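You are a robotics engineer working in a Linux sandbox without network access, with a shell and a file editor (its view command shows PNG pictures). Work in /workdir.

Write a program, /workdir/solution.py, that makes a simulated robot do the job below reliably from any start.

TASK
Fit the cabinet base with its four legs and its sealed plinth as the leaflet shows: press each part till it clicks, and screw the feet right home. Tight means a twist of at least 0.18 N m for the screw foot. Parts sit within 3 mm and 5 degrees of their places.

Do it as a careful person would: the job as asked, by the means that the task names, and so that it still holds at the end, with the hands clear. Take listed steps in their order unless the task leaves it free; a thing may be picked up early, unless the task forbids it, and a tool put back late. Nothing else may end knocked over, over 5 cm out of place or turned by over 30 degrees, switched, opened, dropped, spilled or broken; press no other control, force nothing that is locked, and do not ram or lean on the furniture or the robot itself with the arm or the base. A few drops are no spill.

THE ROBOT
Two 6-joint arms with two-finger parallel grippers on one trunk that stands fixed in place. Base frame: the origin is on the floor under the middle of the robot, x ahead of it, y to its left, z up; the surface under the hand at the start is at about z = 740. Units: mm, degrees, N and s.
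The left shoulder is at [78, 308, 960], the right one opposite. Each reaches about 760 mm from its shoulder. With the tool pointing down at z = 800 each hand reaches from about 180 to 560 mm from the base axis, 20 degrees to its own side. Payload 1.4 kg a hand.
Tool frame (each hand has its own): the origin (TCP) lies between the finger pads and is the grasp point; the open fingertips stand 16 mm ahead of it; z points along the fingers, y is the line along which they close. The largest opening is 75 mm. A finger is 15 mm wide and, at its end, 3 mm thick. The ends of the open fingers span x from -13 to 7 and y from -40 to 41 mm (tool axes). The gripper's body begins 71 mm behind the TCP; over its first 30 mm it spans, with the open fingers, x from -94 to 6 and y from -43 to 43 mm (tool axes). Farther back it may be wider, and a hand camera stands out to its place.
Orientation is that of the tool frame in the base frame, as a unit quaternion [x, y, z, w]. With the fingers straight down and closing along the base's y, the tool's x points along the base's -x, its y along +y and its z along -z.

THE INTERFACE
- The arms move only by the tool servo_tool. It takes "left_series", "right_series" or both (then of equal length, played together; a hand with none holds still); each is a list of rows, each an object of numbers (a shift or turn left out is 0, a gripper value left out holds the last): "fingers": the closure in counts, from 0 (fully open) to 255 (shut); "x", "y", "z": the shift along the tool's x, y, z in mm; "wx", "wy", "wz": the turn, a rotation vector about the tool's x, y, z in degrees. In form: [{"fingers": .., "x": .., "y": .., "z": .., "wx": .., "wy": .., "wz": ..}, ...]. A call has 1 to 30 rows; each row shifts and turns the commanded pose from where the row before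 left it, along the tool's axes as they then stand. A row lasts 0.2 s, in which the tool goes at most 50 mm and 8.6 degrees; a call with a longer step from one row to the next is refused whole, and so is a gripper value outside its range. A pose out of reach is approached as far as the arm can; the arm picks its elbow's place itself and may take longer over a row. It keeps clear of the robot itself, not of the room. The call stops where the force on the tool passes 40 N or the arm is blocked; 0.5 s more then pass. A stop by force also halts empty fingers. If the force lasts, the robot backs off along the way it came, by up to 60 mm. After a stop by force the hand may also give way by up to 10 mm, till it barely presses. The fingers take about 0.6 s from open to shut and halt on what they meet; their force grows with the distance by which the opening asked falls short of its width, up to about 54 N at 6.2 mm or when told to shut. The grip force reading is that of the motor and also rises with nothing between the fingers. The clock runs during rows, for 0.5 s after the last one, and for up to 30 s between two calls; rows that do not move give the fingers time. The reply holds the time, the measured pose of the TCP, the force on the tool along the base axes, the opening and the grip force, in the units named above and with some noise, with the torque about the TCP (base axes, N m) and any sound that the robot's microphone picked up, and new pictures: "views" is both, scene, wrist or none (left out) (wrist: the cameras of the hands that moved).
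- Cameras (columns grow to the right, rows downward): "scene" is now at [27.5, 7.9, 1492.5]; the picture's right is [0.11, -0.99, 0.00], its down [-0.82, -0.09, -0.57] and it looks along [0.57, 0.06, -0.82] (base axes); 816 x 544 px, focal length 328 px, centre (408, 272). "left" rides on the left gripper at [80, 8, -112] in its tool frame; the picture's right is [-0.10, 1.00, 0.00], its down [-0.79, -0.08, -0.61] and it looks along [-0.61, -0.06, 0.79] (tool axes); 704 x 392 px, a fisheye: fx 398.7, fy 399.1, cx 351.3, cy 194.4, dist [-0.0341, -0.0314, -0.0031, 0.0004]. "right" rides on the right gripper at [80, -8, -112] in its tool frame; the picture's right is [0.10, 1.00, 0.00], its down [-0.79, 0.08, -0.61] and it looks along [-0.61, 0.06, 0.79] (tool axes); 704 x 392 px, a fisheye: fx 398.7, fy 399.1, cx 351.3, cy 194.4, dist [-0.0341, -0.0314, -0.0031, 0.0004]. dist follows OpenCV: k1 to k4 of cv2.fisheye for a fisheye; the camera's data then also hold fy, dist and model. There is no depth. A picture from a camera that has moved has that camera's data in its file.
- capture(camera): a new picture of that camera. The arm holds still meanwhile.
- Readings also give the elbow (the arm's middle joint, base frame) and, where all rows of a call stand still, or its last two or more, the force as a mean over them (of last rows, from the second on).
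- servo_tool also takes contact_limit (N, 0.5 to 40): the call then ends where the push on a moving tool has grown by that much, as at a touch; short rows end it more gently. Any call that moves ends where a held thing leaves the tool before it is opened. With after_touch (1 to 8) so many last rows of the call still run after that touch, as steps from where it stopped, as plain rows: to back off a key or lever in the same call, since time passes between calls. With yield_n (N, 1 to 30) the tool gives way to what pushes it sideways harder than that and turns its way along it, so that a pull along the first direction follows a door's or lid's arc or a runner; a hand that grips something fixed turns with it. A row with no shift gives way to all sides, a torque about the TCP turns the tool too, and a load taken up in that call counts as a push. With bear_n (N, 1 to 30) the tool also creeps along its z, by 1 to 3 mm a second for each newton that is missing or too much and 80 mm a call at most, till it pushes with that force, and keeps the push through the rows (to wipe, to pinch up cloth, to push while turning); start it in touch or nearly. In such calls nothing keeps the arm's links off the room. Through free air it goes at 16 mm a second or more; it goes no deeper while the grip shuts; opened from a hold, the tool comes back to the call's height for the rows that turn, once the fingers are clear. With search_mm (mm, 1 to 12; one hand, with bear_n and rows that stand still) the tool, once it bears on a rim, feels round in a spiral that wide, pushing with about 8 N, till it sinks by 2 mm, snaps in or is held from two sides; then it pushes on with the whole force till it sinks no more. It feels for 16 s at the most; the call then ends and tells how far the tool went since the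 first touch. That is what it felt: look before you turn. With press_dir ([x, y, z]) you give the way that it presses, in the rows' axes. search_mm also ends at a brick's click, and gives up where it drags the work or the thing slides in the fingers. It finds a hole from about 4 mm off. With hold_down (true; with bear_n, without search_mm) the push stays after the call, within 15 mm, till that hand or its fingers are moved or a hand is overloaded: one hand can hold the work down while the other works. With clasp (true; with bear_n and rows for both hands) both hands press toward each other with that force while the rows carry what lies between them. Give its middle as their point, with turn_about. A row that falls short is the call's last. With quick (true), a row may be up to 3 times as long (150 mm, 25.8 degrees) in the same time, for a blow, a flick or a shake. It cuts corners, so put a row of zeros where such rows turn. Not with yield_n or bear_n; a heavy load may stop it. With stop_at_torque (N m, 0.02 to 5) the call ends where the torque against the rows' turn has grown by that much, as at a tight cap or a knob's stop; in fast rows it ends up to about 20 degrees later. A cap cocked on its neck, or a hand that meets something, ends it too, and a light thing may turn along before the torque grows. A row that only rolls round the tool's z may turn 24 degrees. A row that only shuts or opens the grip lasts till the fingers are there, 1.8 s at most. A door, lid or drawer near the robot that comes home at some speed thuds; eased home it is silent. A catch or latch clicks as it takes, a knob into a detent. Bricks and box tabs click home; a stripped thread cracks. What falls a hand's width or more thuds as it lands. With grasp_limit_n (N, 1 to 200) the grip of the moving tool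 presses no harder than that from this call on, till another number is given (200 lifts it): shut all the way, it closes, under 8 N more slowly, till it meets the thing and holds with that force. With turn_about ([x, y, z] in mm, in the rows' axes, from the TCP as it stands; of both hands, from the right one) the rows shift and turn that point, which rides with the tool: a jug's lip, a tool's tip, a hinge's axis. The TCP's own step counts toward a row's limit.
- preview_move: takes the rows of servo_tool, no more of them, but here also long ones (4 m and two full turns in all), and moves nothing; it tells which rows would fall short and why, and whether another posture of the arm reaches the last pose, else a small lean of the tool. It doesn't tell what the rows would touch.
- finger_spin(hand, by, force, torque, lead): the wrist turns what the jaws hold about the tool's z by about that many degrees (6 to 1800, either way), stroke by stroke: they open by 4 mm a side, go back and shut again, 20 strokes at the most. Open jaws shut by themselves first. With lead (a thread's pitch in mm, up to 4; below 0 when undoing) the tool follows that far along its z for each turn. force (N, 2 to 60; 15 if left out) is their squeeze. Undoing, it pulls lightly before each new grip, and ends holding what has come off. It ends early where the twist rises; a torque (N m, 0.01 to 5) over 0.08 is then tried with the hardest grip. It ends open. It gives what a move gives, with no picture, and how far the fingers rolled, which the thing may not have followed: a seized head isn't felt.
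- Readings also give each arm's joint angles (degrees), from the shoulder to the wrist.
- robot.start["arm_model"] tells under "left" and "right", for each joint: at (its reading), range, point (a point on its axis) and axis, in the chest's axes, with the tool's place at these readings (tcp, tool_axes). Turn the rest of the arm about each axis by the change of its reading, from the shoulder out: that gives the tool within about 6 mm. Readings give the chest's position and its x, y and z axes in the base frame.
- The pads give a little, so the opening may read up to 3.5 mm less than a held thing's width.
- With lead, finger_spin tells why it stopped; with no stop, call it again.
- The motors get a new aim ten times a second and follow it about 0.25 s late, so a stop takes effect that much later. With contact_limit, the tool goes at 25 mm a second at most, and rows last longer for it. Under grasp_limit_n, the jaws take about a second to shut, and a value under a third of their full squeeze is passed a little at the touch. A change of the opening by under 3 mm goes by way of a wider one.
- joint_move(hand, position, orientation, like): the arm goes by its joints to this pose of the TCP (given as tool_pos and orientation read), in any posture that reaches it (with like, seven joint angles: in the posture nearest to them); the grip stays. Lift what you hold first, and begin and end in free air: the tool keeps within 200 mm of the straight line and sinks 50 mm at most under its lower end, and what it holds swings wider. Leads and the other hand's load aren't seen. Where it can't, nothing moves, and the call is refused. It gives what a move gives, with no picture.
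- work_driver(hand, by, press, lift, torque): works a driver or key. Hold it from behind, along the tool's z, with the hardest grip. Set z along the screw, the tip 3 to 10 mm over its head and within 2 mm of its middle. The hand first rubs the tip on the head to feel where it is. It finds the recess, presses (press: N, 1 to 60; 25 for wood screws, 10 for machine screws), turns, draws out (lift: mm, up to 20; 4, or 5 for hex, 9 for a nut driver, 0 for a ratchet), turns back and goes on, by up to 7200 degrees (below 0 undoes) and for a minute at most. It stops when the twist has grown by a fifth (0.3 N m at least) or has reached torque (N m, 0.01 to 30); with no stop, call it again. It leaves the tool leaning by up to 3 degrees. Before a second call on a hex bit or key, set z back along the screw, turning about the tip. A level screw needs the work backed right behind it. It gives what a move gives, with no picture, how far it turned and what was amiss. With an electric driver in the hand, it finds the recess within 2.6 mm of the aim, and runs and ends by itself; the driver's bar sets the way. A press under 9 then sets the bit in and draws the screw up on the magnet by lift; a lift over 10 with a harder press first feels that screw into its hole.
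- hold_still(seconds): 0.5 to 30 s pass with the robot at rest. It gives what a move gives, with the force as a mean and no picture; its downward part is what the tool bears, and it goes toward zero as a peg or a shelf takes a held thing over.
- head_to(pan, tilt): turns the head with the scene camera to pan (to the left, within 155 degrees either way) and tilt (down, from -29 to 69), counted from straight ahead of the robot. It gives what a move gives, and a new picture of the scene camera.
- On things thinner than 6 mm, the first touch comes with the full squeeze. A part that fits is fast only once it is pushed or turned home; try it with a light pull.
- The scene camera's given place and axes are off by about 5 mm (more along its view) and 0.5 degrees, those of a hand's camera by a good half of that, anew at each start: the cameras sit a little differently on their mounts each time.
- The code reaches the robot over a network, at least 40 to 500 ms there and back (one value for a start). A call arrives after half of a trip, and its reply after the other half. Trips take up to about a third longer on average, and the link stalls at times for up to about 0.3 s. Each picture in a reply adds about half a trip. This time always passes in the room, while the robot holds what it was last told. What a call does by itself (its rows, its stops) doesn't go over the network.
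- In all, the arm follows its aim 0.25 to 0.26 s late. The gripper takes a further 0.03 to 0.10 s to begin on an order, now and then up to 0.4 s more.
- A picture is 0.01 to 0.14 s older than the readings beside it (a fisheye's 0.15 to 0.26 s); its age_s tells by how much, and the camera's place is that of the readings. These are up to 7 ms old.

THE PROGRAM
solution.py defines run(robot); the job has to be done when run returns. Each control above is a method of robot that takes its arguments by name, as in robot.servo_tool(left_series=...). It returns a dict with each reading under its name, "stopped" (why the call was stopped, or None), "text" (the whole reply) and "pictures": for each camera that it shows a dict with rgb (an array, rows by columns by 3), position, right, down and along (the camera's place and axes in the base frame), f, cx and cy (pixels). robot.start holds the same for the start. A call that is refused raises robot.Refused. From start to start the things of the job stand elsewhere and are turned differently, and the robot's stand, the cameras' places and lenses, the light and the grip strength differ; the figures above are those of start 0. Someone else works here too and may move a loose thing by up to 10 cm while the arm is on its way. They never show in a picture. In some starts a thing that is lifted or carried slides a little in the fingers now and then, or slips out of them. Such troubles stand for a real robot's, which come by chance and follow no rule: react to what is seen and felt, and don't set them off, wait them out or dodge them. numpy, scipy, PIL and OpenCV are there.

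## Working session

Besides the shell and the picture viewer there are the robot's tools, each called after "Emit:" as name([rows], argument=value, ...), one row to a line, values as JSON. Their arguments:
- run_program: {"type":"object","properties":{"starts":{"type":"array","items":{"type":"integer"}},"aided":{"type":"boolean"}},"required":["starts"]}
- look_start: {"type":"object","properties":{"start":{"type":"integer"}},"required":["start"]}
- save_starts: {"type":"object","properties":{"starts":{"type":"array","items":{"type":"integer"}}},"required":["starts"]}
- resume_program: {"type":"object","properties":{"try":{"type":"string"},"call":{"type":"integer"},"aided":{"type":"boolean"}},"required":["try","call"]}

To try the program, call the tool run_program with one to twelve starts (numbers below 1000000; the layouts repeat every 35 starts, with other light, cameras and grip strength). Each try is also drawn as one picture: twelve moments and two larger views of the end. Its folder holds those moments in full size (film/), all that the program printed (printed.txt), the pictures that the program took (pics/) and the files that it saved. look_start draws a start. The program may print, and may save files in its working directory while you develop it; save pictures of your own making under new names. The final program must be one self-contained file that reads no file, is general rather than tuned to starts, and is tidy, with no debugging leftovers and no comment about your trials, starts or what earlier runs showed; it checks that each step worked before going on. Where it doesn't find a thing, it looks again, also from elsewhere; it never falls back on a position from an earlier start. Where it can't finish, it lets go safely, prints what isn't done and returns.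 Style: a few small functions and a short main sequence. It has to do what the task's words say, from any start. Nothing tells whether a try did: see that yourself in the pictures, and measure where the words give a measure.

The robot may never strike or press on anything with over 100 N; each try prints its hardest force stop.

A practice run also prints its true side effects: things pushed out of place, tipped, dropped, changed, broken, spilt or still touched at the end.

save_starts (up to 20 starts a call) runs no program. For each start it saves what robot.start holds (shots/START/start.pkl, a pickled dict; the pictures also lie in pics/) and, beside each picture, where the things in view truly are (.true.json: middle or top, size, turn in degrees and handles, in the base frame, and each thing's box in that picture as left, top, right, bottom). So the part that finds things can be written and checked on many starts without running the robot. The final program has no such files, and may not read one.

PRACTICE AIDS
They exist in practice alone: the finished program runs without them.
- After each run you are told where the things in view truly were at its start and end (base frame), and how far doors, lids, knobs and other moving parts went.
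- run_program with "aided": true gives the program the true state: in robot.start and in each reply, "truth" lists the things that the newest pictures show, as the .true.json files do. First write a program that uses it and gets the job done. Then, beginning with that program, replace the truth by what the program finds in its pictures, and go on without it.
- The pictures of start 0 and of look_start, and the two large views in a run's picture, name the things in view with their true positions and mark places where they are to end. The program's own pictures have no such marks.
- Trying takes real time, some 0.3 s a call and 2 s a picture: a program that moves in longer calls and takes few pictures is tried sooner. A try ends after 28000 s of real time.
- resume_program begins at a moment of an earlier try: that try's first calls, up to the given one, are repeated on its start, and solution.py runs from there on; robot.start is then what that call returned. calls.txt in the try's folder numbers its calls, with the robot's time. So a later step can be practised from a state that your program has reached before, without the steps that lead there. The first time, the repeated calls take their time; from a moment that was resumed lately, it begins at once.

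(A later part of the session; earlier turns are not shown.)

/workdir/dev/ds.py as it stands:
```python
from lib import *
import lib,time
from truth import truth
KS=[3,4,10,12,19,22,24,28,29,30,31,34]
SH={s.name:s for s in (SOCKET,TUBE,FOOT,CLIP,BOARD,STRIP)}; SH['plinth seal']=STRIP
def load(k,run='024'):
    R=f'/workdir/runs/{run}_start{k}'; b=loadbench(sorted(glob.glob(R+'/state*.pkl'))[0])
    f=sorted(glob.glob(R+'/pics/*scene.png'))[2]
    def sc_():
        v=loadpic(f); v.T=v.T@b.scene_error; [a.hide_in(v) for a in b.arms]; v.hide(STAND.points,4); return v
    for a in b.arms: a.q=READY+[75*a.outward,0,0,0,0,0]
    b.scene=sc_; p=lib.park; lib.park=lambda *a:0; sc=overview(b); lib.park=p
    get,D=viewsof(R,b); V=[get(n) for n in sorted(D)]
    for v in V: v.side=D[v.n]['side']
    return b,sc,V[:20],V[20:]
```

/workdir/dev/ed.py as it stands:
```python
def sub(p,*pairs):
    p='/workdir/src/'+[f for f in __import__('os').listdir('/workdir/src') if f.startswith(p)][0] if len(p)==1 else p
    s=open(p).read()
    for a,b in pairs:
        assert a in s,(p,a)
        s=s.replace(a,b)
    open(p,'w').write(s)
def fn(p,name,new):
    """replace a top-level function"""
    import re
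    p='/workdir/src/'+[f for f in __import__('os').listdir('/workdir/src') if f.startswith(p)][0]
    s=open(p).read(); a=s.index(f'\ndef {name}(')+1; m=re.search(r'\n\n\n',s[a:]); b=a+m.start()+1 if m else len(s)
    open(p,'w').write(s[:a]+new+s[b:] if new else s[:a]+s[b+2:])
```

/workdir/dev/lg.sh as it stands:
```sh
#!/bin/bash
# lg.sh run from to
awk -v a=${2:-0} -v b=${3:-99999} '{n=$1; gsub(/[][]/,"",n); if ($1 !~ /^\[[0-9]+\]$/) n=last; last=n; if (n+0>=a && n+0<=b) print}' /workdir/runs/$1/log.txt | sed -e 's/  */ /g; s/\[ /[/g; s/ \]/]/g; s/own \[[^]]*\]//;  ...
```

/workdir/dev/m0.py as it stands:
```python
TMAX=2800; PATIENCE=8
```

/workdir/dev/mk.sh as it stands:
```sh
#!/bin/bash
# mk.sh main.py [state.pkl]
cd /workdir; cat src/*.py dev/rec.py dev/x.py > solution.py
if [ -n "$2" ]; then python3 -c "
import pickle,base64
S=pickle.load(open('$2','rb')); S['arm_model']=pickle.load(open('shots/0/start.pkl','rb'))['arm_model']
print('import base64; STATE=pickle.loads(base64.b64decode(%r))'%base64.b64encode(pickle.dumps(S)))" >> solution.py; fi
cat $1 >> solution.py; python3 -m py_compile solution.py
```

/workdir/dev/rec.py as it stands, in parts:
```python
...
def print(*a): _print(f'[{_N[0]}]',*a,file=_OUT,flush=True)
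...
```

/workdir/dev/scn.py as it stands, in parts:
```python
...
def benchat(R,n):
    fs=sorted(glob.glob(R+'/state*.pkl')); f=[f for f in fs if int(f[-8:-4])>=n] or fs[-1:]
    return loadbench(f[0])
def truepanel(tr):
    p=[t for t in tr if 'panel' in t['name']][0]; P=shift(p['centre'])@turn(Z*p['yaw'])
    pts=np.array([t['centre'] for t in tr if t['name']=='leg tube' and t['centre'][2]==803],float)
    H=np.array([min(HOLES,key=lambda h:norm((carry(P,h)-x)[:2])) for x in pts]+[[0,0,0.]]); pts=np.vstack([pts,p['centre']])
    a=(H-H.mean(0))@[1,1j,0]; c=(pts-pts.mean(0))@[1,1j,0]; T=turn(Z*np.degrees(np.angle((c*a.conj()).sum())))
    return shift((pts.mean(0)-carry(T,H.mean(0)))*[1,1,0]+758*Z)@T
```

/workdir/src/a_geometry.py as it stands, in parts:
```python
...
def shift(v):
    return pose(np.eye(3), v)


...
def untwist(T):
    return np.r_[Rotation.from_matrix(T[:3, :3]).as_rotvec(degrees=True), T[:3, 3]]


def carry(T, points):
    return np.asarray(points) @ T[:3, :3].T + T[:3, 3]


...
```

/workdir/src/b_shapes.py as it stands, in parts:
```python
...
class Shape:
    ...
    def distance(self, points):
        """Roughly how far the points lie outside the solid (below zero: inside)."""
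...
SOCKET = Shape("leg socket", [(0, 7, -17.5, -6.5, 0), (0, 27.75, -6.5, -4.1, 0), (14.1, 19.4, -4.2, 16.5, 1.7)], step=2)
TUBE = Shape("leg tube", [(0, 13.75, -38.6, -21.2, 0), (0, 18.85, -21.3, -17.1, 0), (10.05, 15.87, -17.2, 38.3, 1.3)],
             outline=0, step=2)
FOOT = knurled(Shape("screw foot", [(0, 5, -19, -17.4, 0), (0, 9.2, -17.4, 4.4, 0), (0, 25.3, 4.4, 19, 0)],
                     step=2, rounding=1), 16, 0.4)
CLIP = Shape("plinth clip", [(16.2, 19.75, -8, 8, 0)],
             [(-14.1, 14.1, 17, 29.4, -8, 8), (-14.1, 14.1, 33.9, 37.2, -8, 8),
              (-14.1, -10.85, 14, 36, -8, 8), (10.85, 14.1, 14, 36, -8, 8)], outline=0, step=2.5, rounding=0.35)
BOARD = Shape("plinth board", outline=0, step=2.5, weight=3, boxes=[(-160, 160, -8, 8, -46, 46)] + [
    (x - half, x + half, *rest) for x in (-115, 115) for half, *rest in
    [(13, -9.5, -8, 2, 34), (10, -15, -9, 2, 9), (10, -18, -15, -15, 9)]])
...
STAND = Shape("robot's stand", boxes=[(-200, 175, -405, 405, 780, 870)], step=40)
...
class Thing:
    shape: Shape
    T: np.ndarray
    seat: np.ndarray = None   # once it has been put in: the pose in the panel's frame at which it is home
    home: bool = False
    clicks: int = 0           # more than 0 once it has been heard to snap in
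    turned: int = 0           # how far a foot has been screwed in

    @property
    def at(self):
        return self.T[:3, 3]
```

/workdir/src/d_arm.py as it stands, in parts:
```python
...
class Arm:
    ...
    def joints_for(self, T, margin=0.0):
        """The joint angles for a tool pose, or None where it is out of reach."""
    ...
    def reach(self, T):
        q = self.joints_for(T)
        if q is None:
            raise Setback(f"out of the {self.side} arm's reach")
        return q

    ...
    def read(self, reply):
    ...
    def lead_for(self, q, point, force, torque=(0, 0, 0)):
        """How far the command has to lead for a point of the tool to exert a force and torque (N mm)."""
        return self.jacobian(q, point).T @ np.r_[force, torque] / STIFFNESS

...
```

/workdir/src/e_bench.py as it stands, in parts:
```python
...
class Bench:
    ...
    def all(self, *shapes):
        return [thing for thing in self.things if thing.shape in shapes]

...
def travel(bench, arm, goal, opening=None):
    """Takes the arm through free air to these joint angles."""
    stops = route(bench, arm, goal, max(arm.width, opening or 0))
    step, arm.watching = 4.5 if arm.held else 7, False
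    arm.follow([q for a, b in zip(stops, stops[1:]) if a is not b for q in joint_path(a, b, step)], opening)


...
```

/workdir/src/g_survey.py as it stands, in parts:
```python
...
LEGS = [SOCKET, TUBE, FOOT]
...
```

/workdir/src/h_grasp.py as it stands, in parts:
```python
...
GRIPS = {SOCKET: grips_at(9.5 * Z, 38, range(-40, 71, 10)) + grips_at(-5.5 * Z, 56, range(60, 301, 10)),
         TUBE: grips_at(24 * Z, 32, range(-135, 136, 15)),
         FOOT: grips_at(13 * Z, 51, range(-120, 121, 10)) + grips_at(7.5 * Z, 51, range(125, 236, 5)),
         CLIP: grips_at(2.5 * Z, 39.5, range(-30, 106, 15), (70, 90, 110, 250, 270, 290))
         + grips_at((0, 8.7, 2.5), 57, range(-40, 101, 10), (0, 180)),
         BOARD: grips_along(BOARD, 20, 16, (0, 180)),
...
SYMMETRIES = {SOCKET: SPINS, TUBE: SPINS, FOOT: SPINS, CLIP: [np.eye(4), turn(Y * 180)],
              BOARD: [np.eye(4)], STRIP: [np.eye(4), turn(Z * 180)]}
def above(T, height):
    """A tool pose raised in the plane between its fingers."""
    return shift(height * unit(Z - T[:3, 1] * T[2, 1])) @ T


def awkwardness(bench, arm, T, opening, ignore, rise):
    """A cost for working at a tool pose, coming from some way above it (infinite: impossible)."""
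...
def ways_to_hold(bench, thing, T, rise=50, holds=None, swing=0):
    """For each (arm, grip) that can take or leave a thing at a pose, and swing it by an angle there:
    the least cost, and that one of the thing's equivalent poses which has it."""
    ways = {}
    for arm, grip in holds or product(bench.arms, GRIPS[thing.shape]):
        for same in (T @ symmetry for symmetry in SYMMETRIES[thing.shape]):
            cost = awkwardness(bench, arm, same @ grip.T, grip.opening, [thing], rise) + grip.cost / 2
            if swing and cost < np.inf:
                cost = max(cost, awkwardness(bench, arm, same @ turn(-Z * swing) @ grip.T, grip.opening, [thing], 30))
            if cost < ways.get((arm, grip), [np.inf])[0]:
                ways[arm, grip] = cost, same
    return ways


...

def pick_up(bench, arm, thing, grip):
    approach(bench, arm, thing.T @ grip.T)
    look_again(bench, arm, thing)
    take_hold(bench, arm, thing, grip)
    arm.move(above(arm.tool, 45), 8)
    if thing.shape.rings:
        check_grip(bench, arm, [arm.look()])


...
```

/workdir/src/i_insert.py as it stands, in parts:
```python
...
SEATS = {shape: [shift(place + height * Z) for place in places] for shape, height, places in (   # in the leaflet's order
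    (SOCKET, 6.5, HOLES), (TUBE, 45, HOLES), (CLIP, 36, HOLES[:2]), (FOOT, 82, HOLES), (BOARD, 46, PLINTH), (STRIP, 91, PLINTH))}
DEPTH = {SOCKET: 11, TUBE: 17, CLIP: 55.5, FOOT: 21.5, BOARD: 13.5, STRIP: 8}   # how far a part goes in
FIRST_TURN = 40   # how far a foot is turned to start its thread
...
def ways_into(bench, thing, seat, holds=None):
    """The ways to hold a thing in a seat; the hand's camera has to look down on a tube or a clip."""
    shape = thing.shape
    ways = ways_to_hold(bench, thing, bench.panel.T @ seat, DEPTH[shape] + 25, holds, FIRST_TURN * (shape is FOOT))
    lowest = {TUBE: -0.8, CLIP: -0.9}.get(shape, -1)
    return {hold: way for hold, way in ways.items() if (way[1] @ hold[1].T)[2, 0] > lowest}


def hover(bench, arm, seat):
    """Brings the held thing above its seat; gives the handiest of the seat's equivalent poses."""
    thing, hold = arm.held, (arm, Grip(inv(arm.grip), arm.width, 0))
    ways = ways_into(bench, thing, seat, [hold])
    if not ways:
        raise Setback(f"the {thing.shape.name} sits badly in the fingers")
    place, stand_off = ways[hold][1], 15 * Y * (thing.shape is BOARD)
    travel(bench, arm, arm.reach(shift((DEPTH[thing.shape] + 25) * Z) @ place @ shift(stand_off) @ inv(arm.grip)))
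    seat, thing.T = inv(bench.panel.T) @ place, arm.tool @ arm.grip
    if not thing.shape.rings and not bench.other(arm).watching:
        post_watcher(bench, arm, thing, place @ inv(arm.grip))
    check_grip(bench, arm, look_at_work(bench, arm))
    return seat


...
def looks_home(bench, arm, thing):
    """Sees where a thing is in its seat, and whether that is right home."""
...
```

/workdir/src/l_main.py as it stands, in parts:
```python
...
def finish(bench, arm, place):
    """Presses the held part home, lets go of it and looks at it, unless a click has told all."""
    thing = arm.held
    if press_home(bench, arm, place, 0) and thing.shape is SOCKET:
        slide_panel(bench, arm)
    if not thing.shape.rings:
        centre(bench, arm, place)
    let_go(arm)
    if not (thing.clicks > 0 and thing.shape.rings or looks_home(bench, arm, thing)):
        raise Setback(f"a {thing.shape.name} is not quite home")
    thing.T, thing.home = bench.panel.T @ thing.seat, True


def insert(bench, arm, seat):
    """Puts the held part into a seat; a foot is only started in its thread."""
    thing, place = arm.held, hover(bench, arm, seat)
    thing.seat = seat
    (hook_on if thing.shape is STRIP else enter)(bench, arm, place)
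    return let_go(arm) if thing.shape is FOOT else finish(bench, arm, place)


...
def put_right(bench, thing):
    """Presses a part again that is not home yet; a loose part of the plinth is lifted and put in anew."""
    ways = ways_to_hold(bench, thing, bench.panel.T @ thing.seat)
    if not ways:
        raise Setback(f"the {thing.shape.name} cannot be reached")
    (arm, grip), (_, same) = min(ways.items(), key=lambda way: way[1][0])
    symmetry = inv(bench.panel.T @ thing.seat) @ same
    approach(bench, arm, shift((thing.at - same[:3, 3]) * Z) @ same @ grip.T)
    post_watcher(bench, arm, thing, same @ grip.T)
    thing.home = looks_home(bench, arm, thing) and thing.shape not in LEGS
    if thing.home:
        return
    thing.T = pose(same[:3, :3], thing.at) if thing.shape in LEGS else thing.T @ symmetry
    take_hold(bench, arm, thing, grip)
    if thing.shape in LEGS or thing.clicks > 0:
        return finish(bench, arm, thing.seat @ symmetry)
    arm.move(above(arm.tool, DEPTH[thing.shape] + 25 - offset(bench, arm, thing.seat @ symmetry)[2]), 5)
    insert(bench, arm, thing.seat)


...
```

```bash
cd /workdir/dev; W=120 ./lg.sh 026_start10 136 149 | grep "push\|>>\|plan\|poised" | cut -c1-130; cat ../runs/02[6-9]*/log.txt ../runs/030*/log.txt | grep -B7 -A1 "heard: snap" | grep -B8 "push 2[08]" | grep push | cut -c1-100 | sed 's/  */ /g' | tail -13; cat > t77.py <<'EOF'
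from scn import *
b=benchat('/workdir/runs/030_start66',950); t=b.all(BOARD)[0]; th=ways_into(b,t,SEATS[BOARD][0]); now=ways_to_hold(b,t,t.T)
f=lambda W:' '.join(f'{a.side[0]}{g.T[0,3]:.0f}/{"+" if g.T[1,1]>0 else "-"}{np.degrees(np.arcsin(-g.T[2,0])):.0f}:{w[0]:.0f}' for (a,g),w in W.items())
print(untwist(t.T)); print(f(th)); print(f(now))
EOF
python t77.py
```

```text
[136] poised [0.1 -0.5 1.3] rot [-0.3 -0.2 -0.1] F [0.7 0.3 0.8] [([247, 69, 780], -132, 5)]
[139] push 4 [0.9 0.4 2.7] rot [-0.1 -0.1 -0.] F [0.4 0.5 4.3] 
[140] push 8 [1.7 0. 1.7] rot [-0.1 -0.3 0.2] F [0.1 0.5 7.8] 
[141] push 12 [1.5 -0.3 1.2] rot [-0.1 -0.3 0.1] F [0. 0.3 11.] 
[142] push 16 [1.2 -0.5 0.5] rot [-0.1 -0.3 -0.] F [0.1 0.3 15.3] 
[143] push 20 [1.4 -0.3 -0.1] rot [-0.1 -0.1 0.2] F [0.7 -0.7 18.5] 
[144] push 24 [1.2 -0.7 -0.5] rot [-0. -0.2 0.] F [2.1 -2.8 21.1] 
[145] push 28 [1.5 -1. -1.4] rot [0. -0.2 -0.] F [2. -2.6 24.4] 
[201] push 12 [ 1.3 -0. -1.2] rot [-0.1 -0.2 0.2] F [-0.3 1.8 9.1] 
[237] push 4 [0.6 0.3 2.2] rot [ 0. -0.1 0. ] F [-0.8 -1.1 4.5] 
[238] push 8 [1.6 1.3 1. ] rot [-0. -0.2 -0.1] F [-2. -2.4 8.8] 
[239] push 12 [2.1 1.7 0.3] rot [-0.1 -0.3 -0.2] F [-2.4 -2.3 11. ] 
[240] push 16 [ 2.5 1.6 -0.4] rot [-0.3 -0.4 -0.3] F [-2.2 -1.5 15.2] 
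[241] push 20 [ 3.5 1. -0.8] rot [-0.5 -0.5 -0.4] F [-1.2 -0.3 17.1] 
[242] push 24 [ 3.7 1.1 -1.6] rot [-0.6 -0.6 -0.4] F [-2.1 -1. 20.1] 
[243] push 28 [ 3.5 0.2 -3.2] rot [-1.2 -0.5 -0.5] F [-3.5 0.3 24.2] 
[276] push 4 [ 1.6 -0.1 1.3] rot [ 0.2 -0.2 -0. ] F [-0.6 0.4 4.2] 
[277] push 8 [ 2.5 -0.5 0.5] rot [ 0.1 -0.3 0.2] F [-1.1 1.4 6.4] 
[278] push 12 [ 2.7 -0.8 0. ] rot [ 0.2 -0.4 0.1] F [-0.5 0.4 9.7] 
[279] push 16 [ 2.7 -0.7 -0.6] rot [ 0.3 -0.4 -0. ] F [-1.1 1. 13.9] 
[280] push 20 [ 2.3 -0. -1.6] rot [ 0.4 -0.3 0.1] F [-0.2 0.3 17.3] 
[   0.      0.      4.96  407.26 -299.39  810.98]
l-82/+10:64 l-83/+20:49 l-84/+30:48 l-86/+40:62 l-43/+20:51 l-44/+30:36 l-46/+40:35 l-47/+50:44 l-4/+30:37 l-6/+40:28 r3/+-20:56 r6/-40:40 r43/+-20:58 r42/+-10:57 r44/-30:51 r46/-40:41 r47/-50:46 r80/+0:84 r83/-20:68 r84/-30:59
r-77/+-20:49 r-78/+-10:36 r-80/+0:31 r-82/+10:33 r-83/+20:35 r-84/+30:39 r-38/+-10:28 r-40/+0:21 r-42/+10:23 r-43/+20:24 r-44/+30:28 r-46/+40:33 r2/+-10:25 r-0/+0:12 r-2/+10:13 r-3/+20:14 r-4/+30:17 r-6/+40:20 r40/+0:24 r38/+10:23 r37/+20:25 r36/+30:27 r34/+40:30 r80/+0:59 r78/+10:34 r77/+20:35 r76/+30:37 r74/+40:39
```

```bash
cd /workdir/dev; cat > e6.py <<'EOF'
from ed import *
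sub('b',('''    turned: int = 0           # how far a foot has been screwed in
''','''    turned: int = 0           # how far a foot has been screwed in
    tried: tuple = ()         # the arms and grips with which it was taken to its seat
'''))
sub('h',('''    for arm, grip in holds or product(bench.arms, GRIPS[thing.shape]):
        for same in (T @ symmetry for symmetry in SYMMETRIES[thing.shape]):
            cost = awkwardness(bench, arm, same @ grip.T, grip.opening, [thing], rise) + grip.cost / 2
''','''    for arm, grip in holds or product(bench.arms, GRIPS[thing.shape]):
        distrust = {0: 0, 1: 20}.get(thing.tried.count((arm, grip)), np.inf)
        for same in (T @ symmetry for symmetry in SYMMETRIES[thing.shape]):
            cost = awkwardness(bench, arm, same @ grip.T, grip.opening, [thing], rise) + grip.cost / 2 + distrust
'''))
fn('i','ways_into','''def cramped(arm, T):
    """Whether the command for a hard press from a tool pose would lie in the robot's stand."""
    q = arm.reach(T)
    balls = arm.balls(q + arm.lead_for(q, 30 * Z, -16 * Z), 40)
    return (STAND.distance(balls[:, :3]) - balls[:, 3]).min() < -4


def ways_into(bench, thing, seat, holds=None, rise=0):
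    """The ways to hold a thing in a seat; the hand's camera has to look down on a tube or a clip."""
    shape, rise = thing.shape, max(rise, DEPTH[thing.shape] + 25)
    ways = ways_to_hold(bench, thing, bench.panel.T @ seat, rise, holds, FIRST_TURN * (shape is FOOT))
    return {(arm, grip): (cost + 40 * (shape in (SOCKET, TUBE) and cramped(arm, T @ grip.T)), T)
            for (arm, grip), (cost, T) in ways.items() if (T @ grip.T)[2, 0] > {TUBE: -0.8, CLIP: -0.9}.get(shape, -1)}
''')
sub('i',('''    place, stand_off = ways[hold][1], 15 * Y * (thing.shape is BOARD)
    travel(bench, arm, arm.reach(shift((DEPTH[thing.shape] + 25) * Z) @ place @ shift(stand_off) @ inv(arm.grip)))
''','''    place, height = ways[hold][1], DEPTH[thing.shape] + 25
    goal = arm.joints_for(shift(height * Z) @ place @ shift(15 * Y * (thing.shape is BOARD)) @ inv(arm.grip), 1)
    travel(bench, arm, arm.reach(above(place @ inv(arm.grip), height)) if goal is None else goal)
'''))
sub('l',('''lets go of it and looks at it, unless a click has told all."""''','''and lets go of it; a leg's part has to click, any other is looked at."""'''),
('home, and lets go','home and lets go'),
('if not (thing.clicks > 0 and thing.shape.rings or looks_home(bench, arm, thing)):','if not (thing.clicks > 0 if thing.shape in LEGS else looks_home(bench, arm, thing)):'),
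('''    pick_up(bench, arm, thing, grip)
    insert(bench, arm, seat)
''','''    pick_up(bench, arm, thing, grip)
    thing.tried += (hold,)
    insert(bench, arm, seat)
'''),('ways = ways_to_hold(bench, thing, bench.panel.T @ thing.seat)','ways = ways_into(bench, thing, thing.seat, rise=50)'))
EOF
python e6.py; ls ../runs/030_start84 | grep -v "^d0\|state" | tr '\n' ' '; cat > t78.py <<'EOF'
from scn import *
for R in sorted(sum([glob.glob(f'/workdir/runs/{r}_start*') for r in sys.argv[1:]],[])):
    L,V=pickle.load(open(R+'/log.pkl','rb'))
    if 'are fitted' not in open(R+'/log.txt').read(): continue
    tr=[r['truth'] for n,k,r in L if r.get('truth') and any(t['name']=='plinth board' for t in r['truth'])][-1]
    P=truepanel(tr); B=[t for t in tr if t['name']=='plinth board'][0]
    import re; s=re.findall(r'inspect sealing strip \S+ \S+ \[(.*?)\]',open(R+'/log.txt').read())[-1].split()
    print(R[-2:],(carry(inv(P),B['centre'])-[0,88.3,46]).round(1),s[3:5],end=' | ')
EOF
python t78.py 029 030
```

```text
calls.txt film film.png log.pkl log.txt pics printed.txt solution.py 37 [-0.8 -0.6  0. ] ['-0.8', '-0.7'] | 40 [-0.4 -0.2  0. ] ['-0.4', '-0.6'] | 42 [-0.7  0.1  0. ] ['-0.3', '-0.'] | 43 [-0.2 -2.2  0. ] ['-0.3', '-1.7'] | 46 [ 1.4 -0.2  0. ] ['0.3', '-0.7'] | 50 [-0.5 -0.3  0. ] ['-0.9', '-0.9'] | 53 [ 0.2 -0.7  0. ] ['-0.3', '-0.6'] | 59 [-0.4 -0.8  0. ] ['0.1', '-1.1'] | 61 [-0.2 -0.9  0. ] ['0.2', '-0.6'] | 45 [-0.2 -1.1  0. ] ['1.4', '-1.'] | 57 [-0.7 -1.3  0. ] ['-1.3', '-0.9'] | 64 [ 0.5 -1.3  0. ] ['-0.2', '-1.4'] | 67 [ 0.  -0.3  0. ] ['-0.7', '-0.2'] | 68 [ 0.3 -0.9  0. ] ['-0.6', '-0.5'] | 69 [-0.3  0.7  0. ] ['-0.5', '0.5'] | 84 [ 1.9 -1.2  0. ] ['1.3', '0.'] | 86 [-0.2  0.7  0. ] ['-0.7', '0.6'] | 87 [-1.3 -0.3  0. ] ['-0.8', '-0.2'] | 94 [-0.1 -1.5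  0. ] ['-0.8', '-1.8'] | 
```

```bash
cd /workdir/dev; cat > t79.py <<'EOF'
from scn import *
f=lambda W:' '.join(f'{a.side[0]}{np.degrees(np.arcsin(-g.T[2,0])):.0f}:{w[0]:.0f}' for (a,g),w in W.items())
for R,n in ('030_start38',280),('030_start67',100):
    b=benchat('/workdir/runs/'+R,n); t=[t for t in b.all(SOCKET) if t.seat is None][0]
    for s in SEATS[SOCKET][2:]: print((b.panel.T@s)[:2,3].round(),f(ways_into(b,t,s)))
EOF
python t79.py; timeout 400 python dry.py 3 8 2>&1 | tail -3; cd ..; dev/mk.sh dev/m0.py
```

```text
[216.  60.] l-30:24 l-20:59 l-10:58 l0:94 r-40:32 r-30:27 r-20:62 r-10:66 r0:96 r40:93 r50:82
[ 223. -170.] l-40:39 l-30:33 l-20:68 l-10:66 l0:121 l40:76 l50:81 r-40:27 r-30:23 r-20:18 r-10:15 r0:55
[221.  55.] l-30:25 l-20:20 l-10:55 l0:94 l40:87 r-40:32 r-30:28 r-20:62 r-10:58 r0:95 r40:81 r50:82
[ 221. -175.] l-40:38 l-30:31 l-20:68 l-10:82 l0:132 l40:81 l50:81 r-40:28 r-30:21 r-20:17 r-10:14 r0:95
watch 89 [ 14.57 -21.3   44.48  24.42  28.22 -84.56] 451865 [259.93 -58.39 133.45]
The legs and the plinth are fitted.
568 calls 1392.0 s
```

```bash
cd /workdir/dev; sed -i 's/30 \* Z, -16 \* Z/30 * Z, -12 * Z/' ../src/i_insert.py; python - <<'EOF'
from ed import *
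sub('l',('''    symmetry = inv(bench.panel.T @ thing.seat) @ same
''','''    symmetry, thing.tried = inv(bench.panel.T @ thing.seat) @ same, ((arm, grip),)
'''))
EOF
python t79.py; cd ..; dev/mk.sh dev/m0.py
```

```text
[216.  60.] l-30:24 l-20:19 l-10:18 l0:94 r-40:32 r-30:27 r-20:62 r-10:66 r0:96 r40:93 r50:82
[ 223. -170.] l-40:39 l-30:33 l-20:68 l-10:66 l0:121 l40:76 l50:81 r-40:27 r-30:23 r-20:18 r-10:15 r0:55
[221.  55.] l-30:25 l-20:20 l-10:15 l0:94 l40:87 r-40:32 r-30:28 r-20:62 r-10:58 r0:95 r40:81 r50:82
[ 221. -175.] l-40:38 l-30:31 l-20:68 l-10:82 l0:132 l40:81 l50:81 r-40:28 r-30:21 r-20:17 r-10:14 r0:55
```

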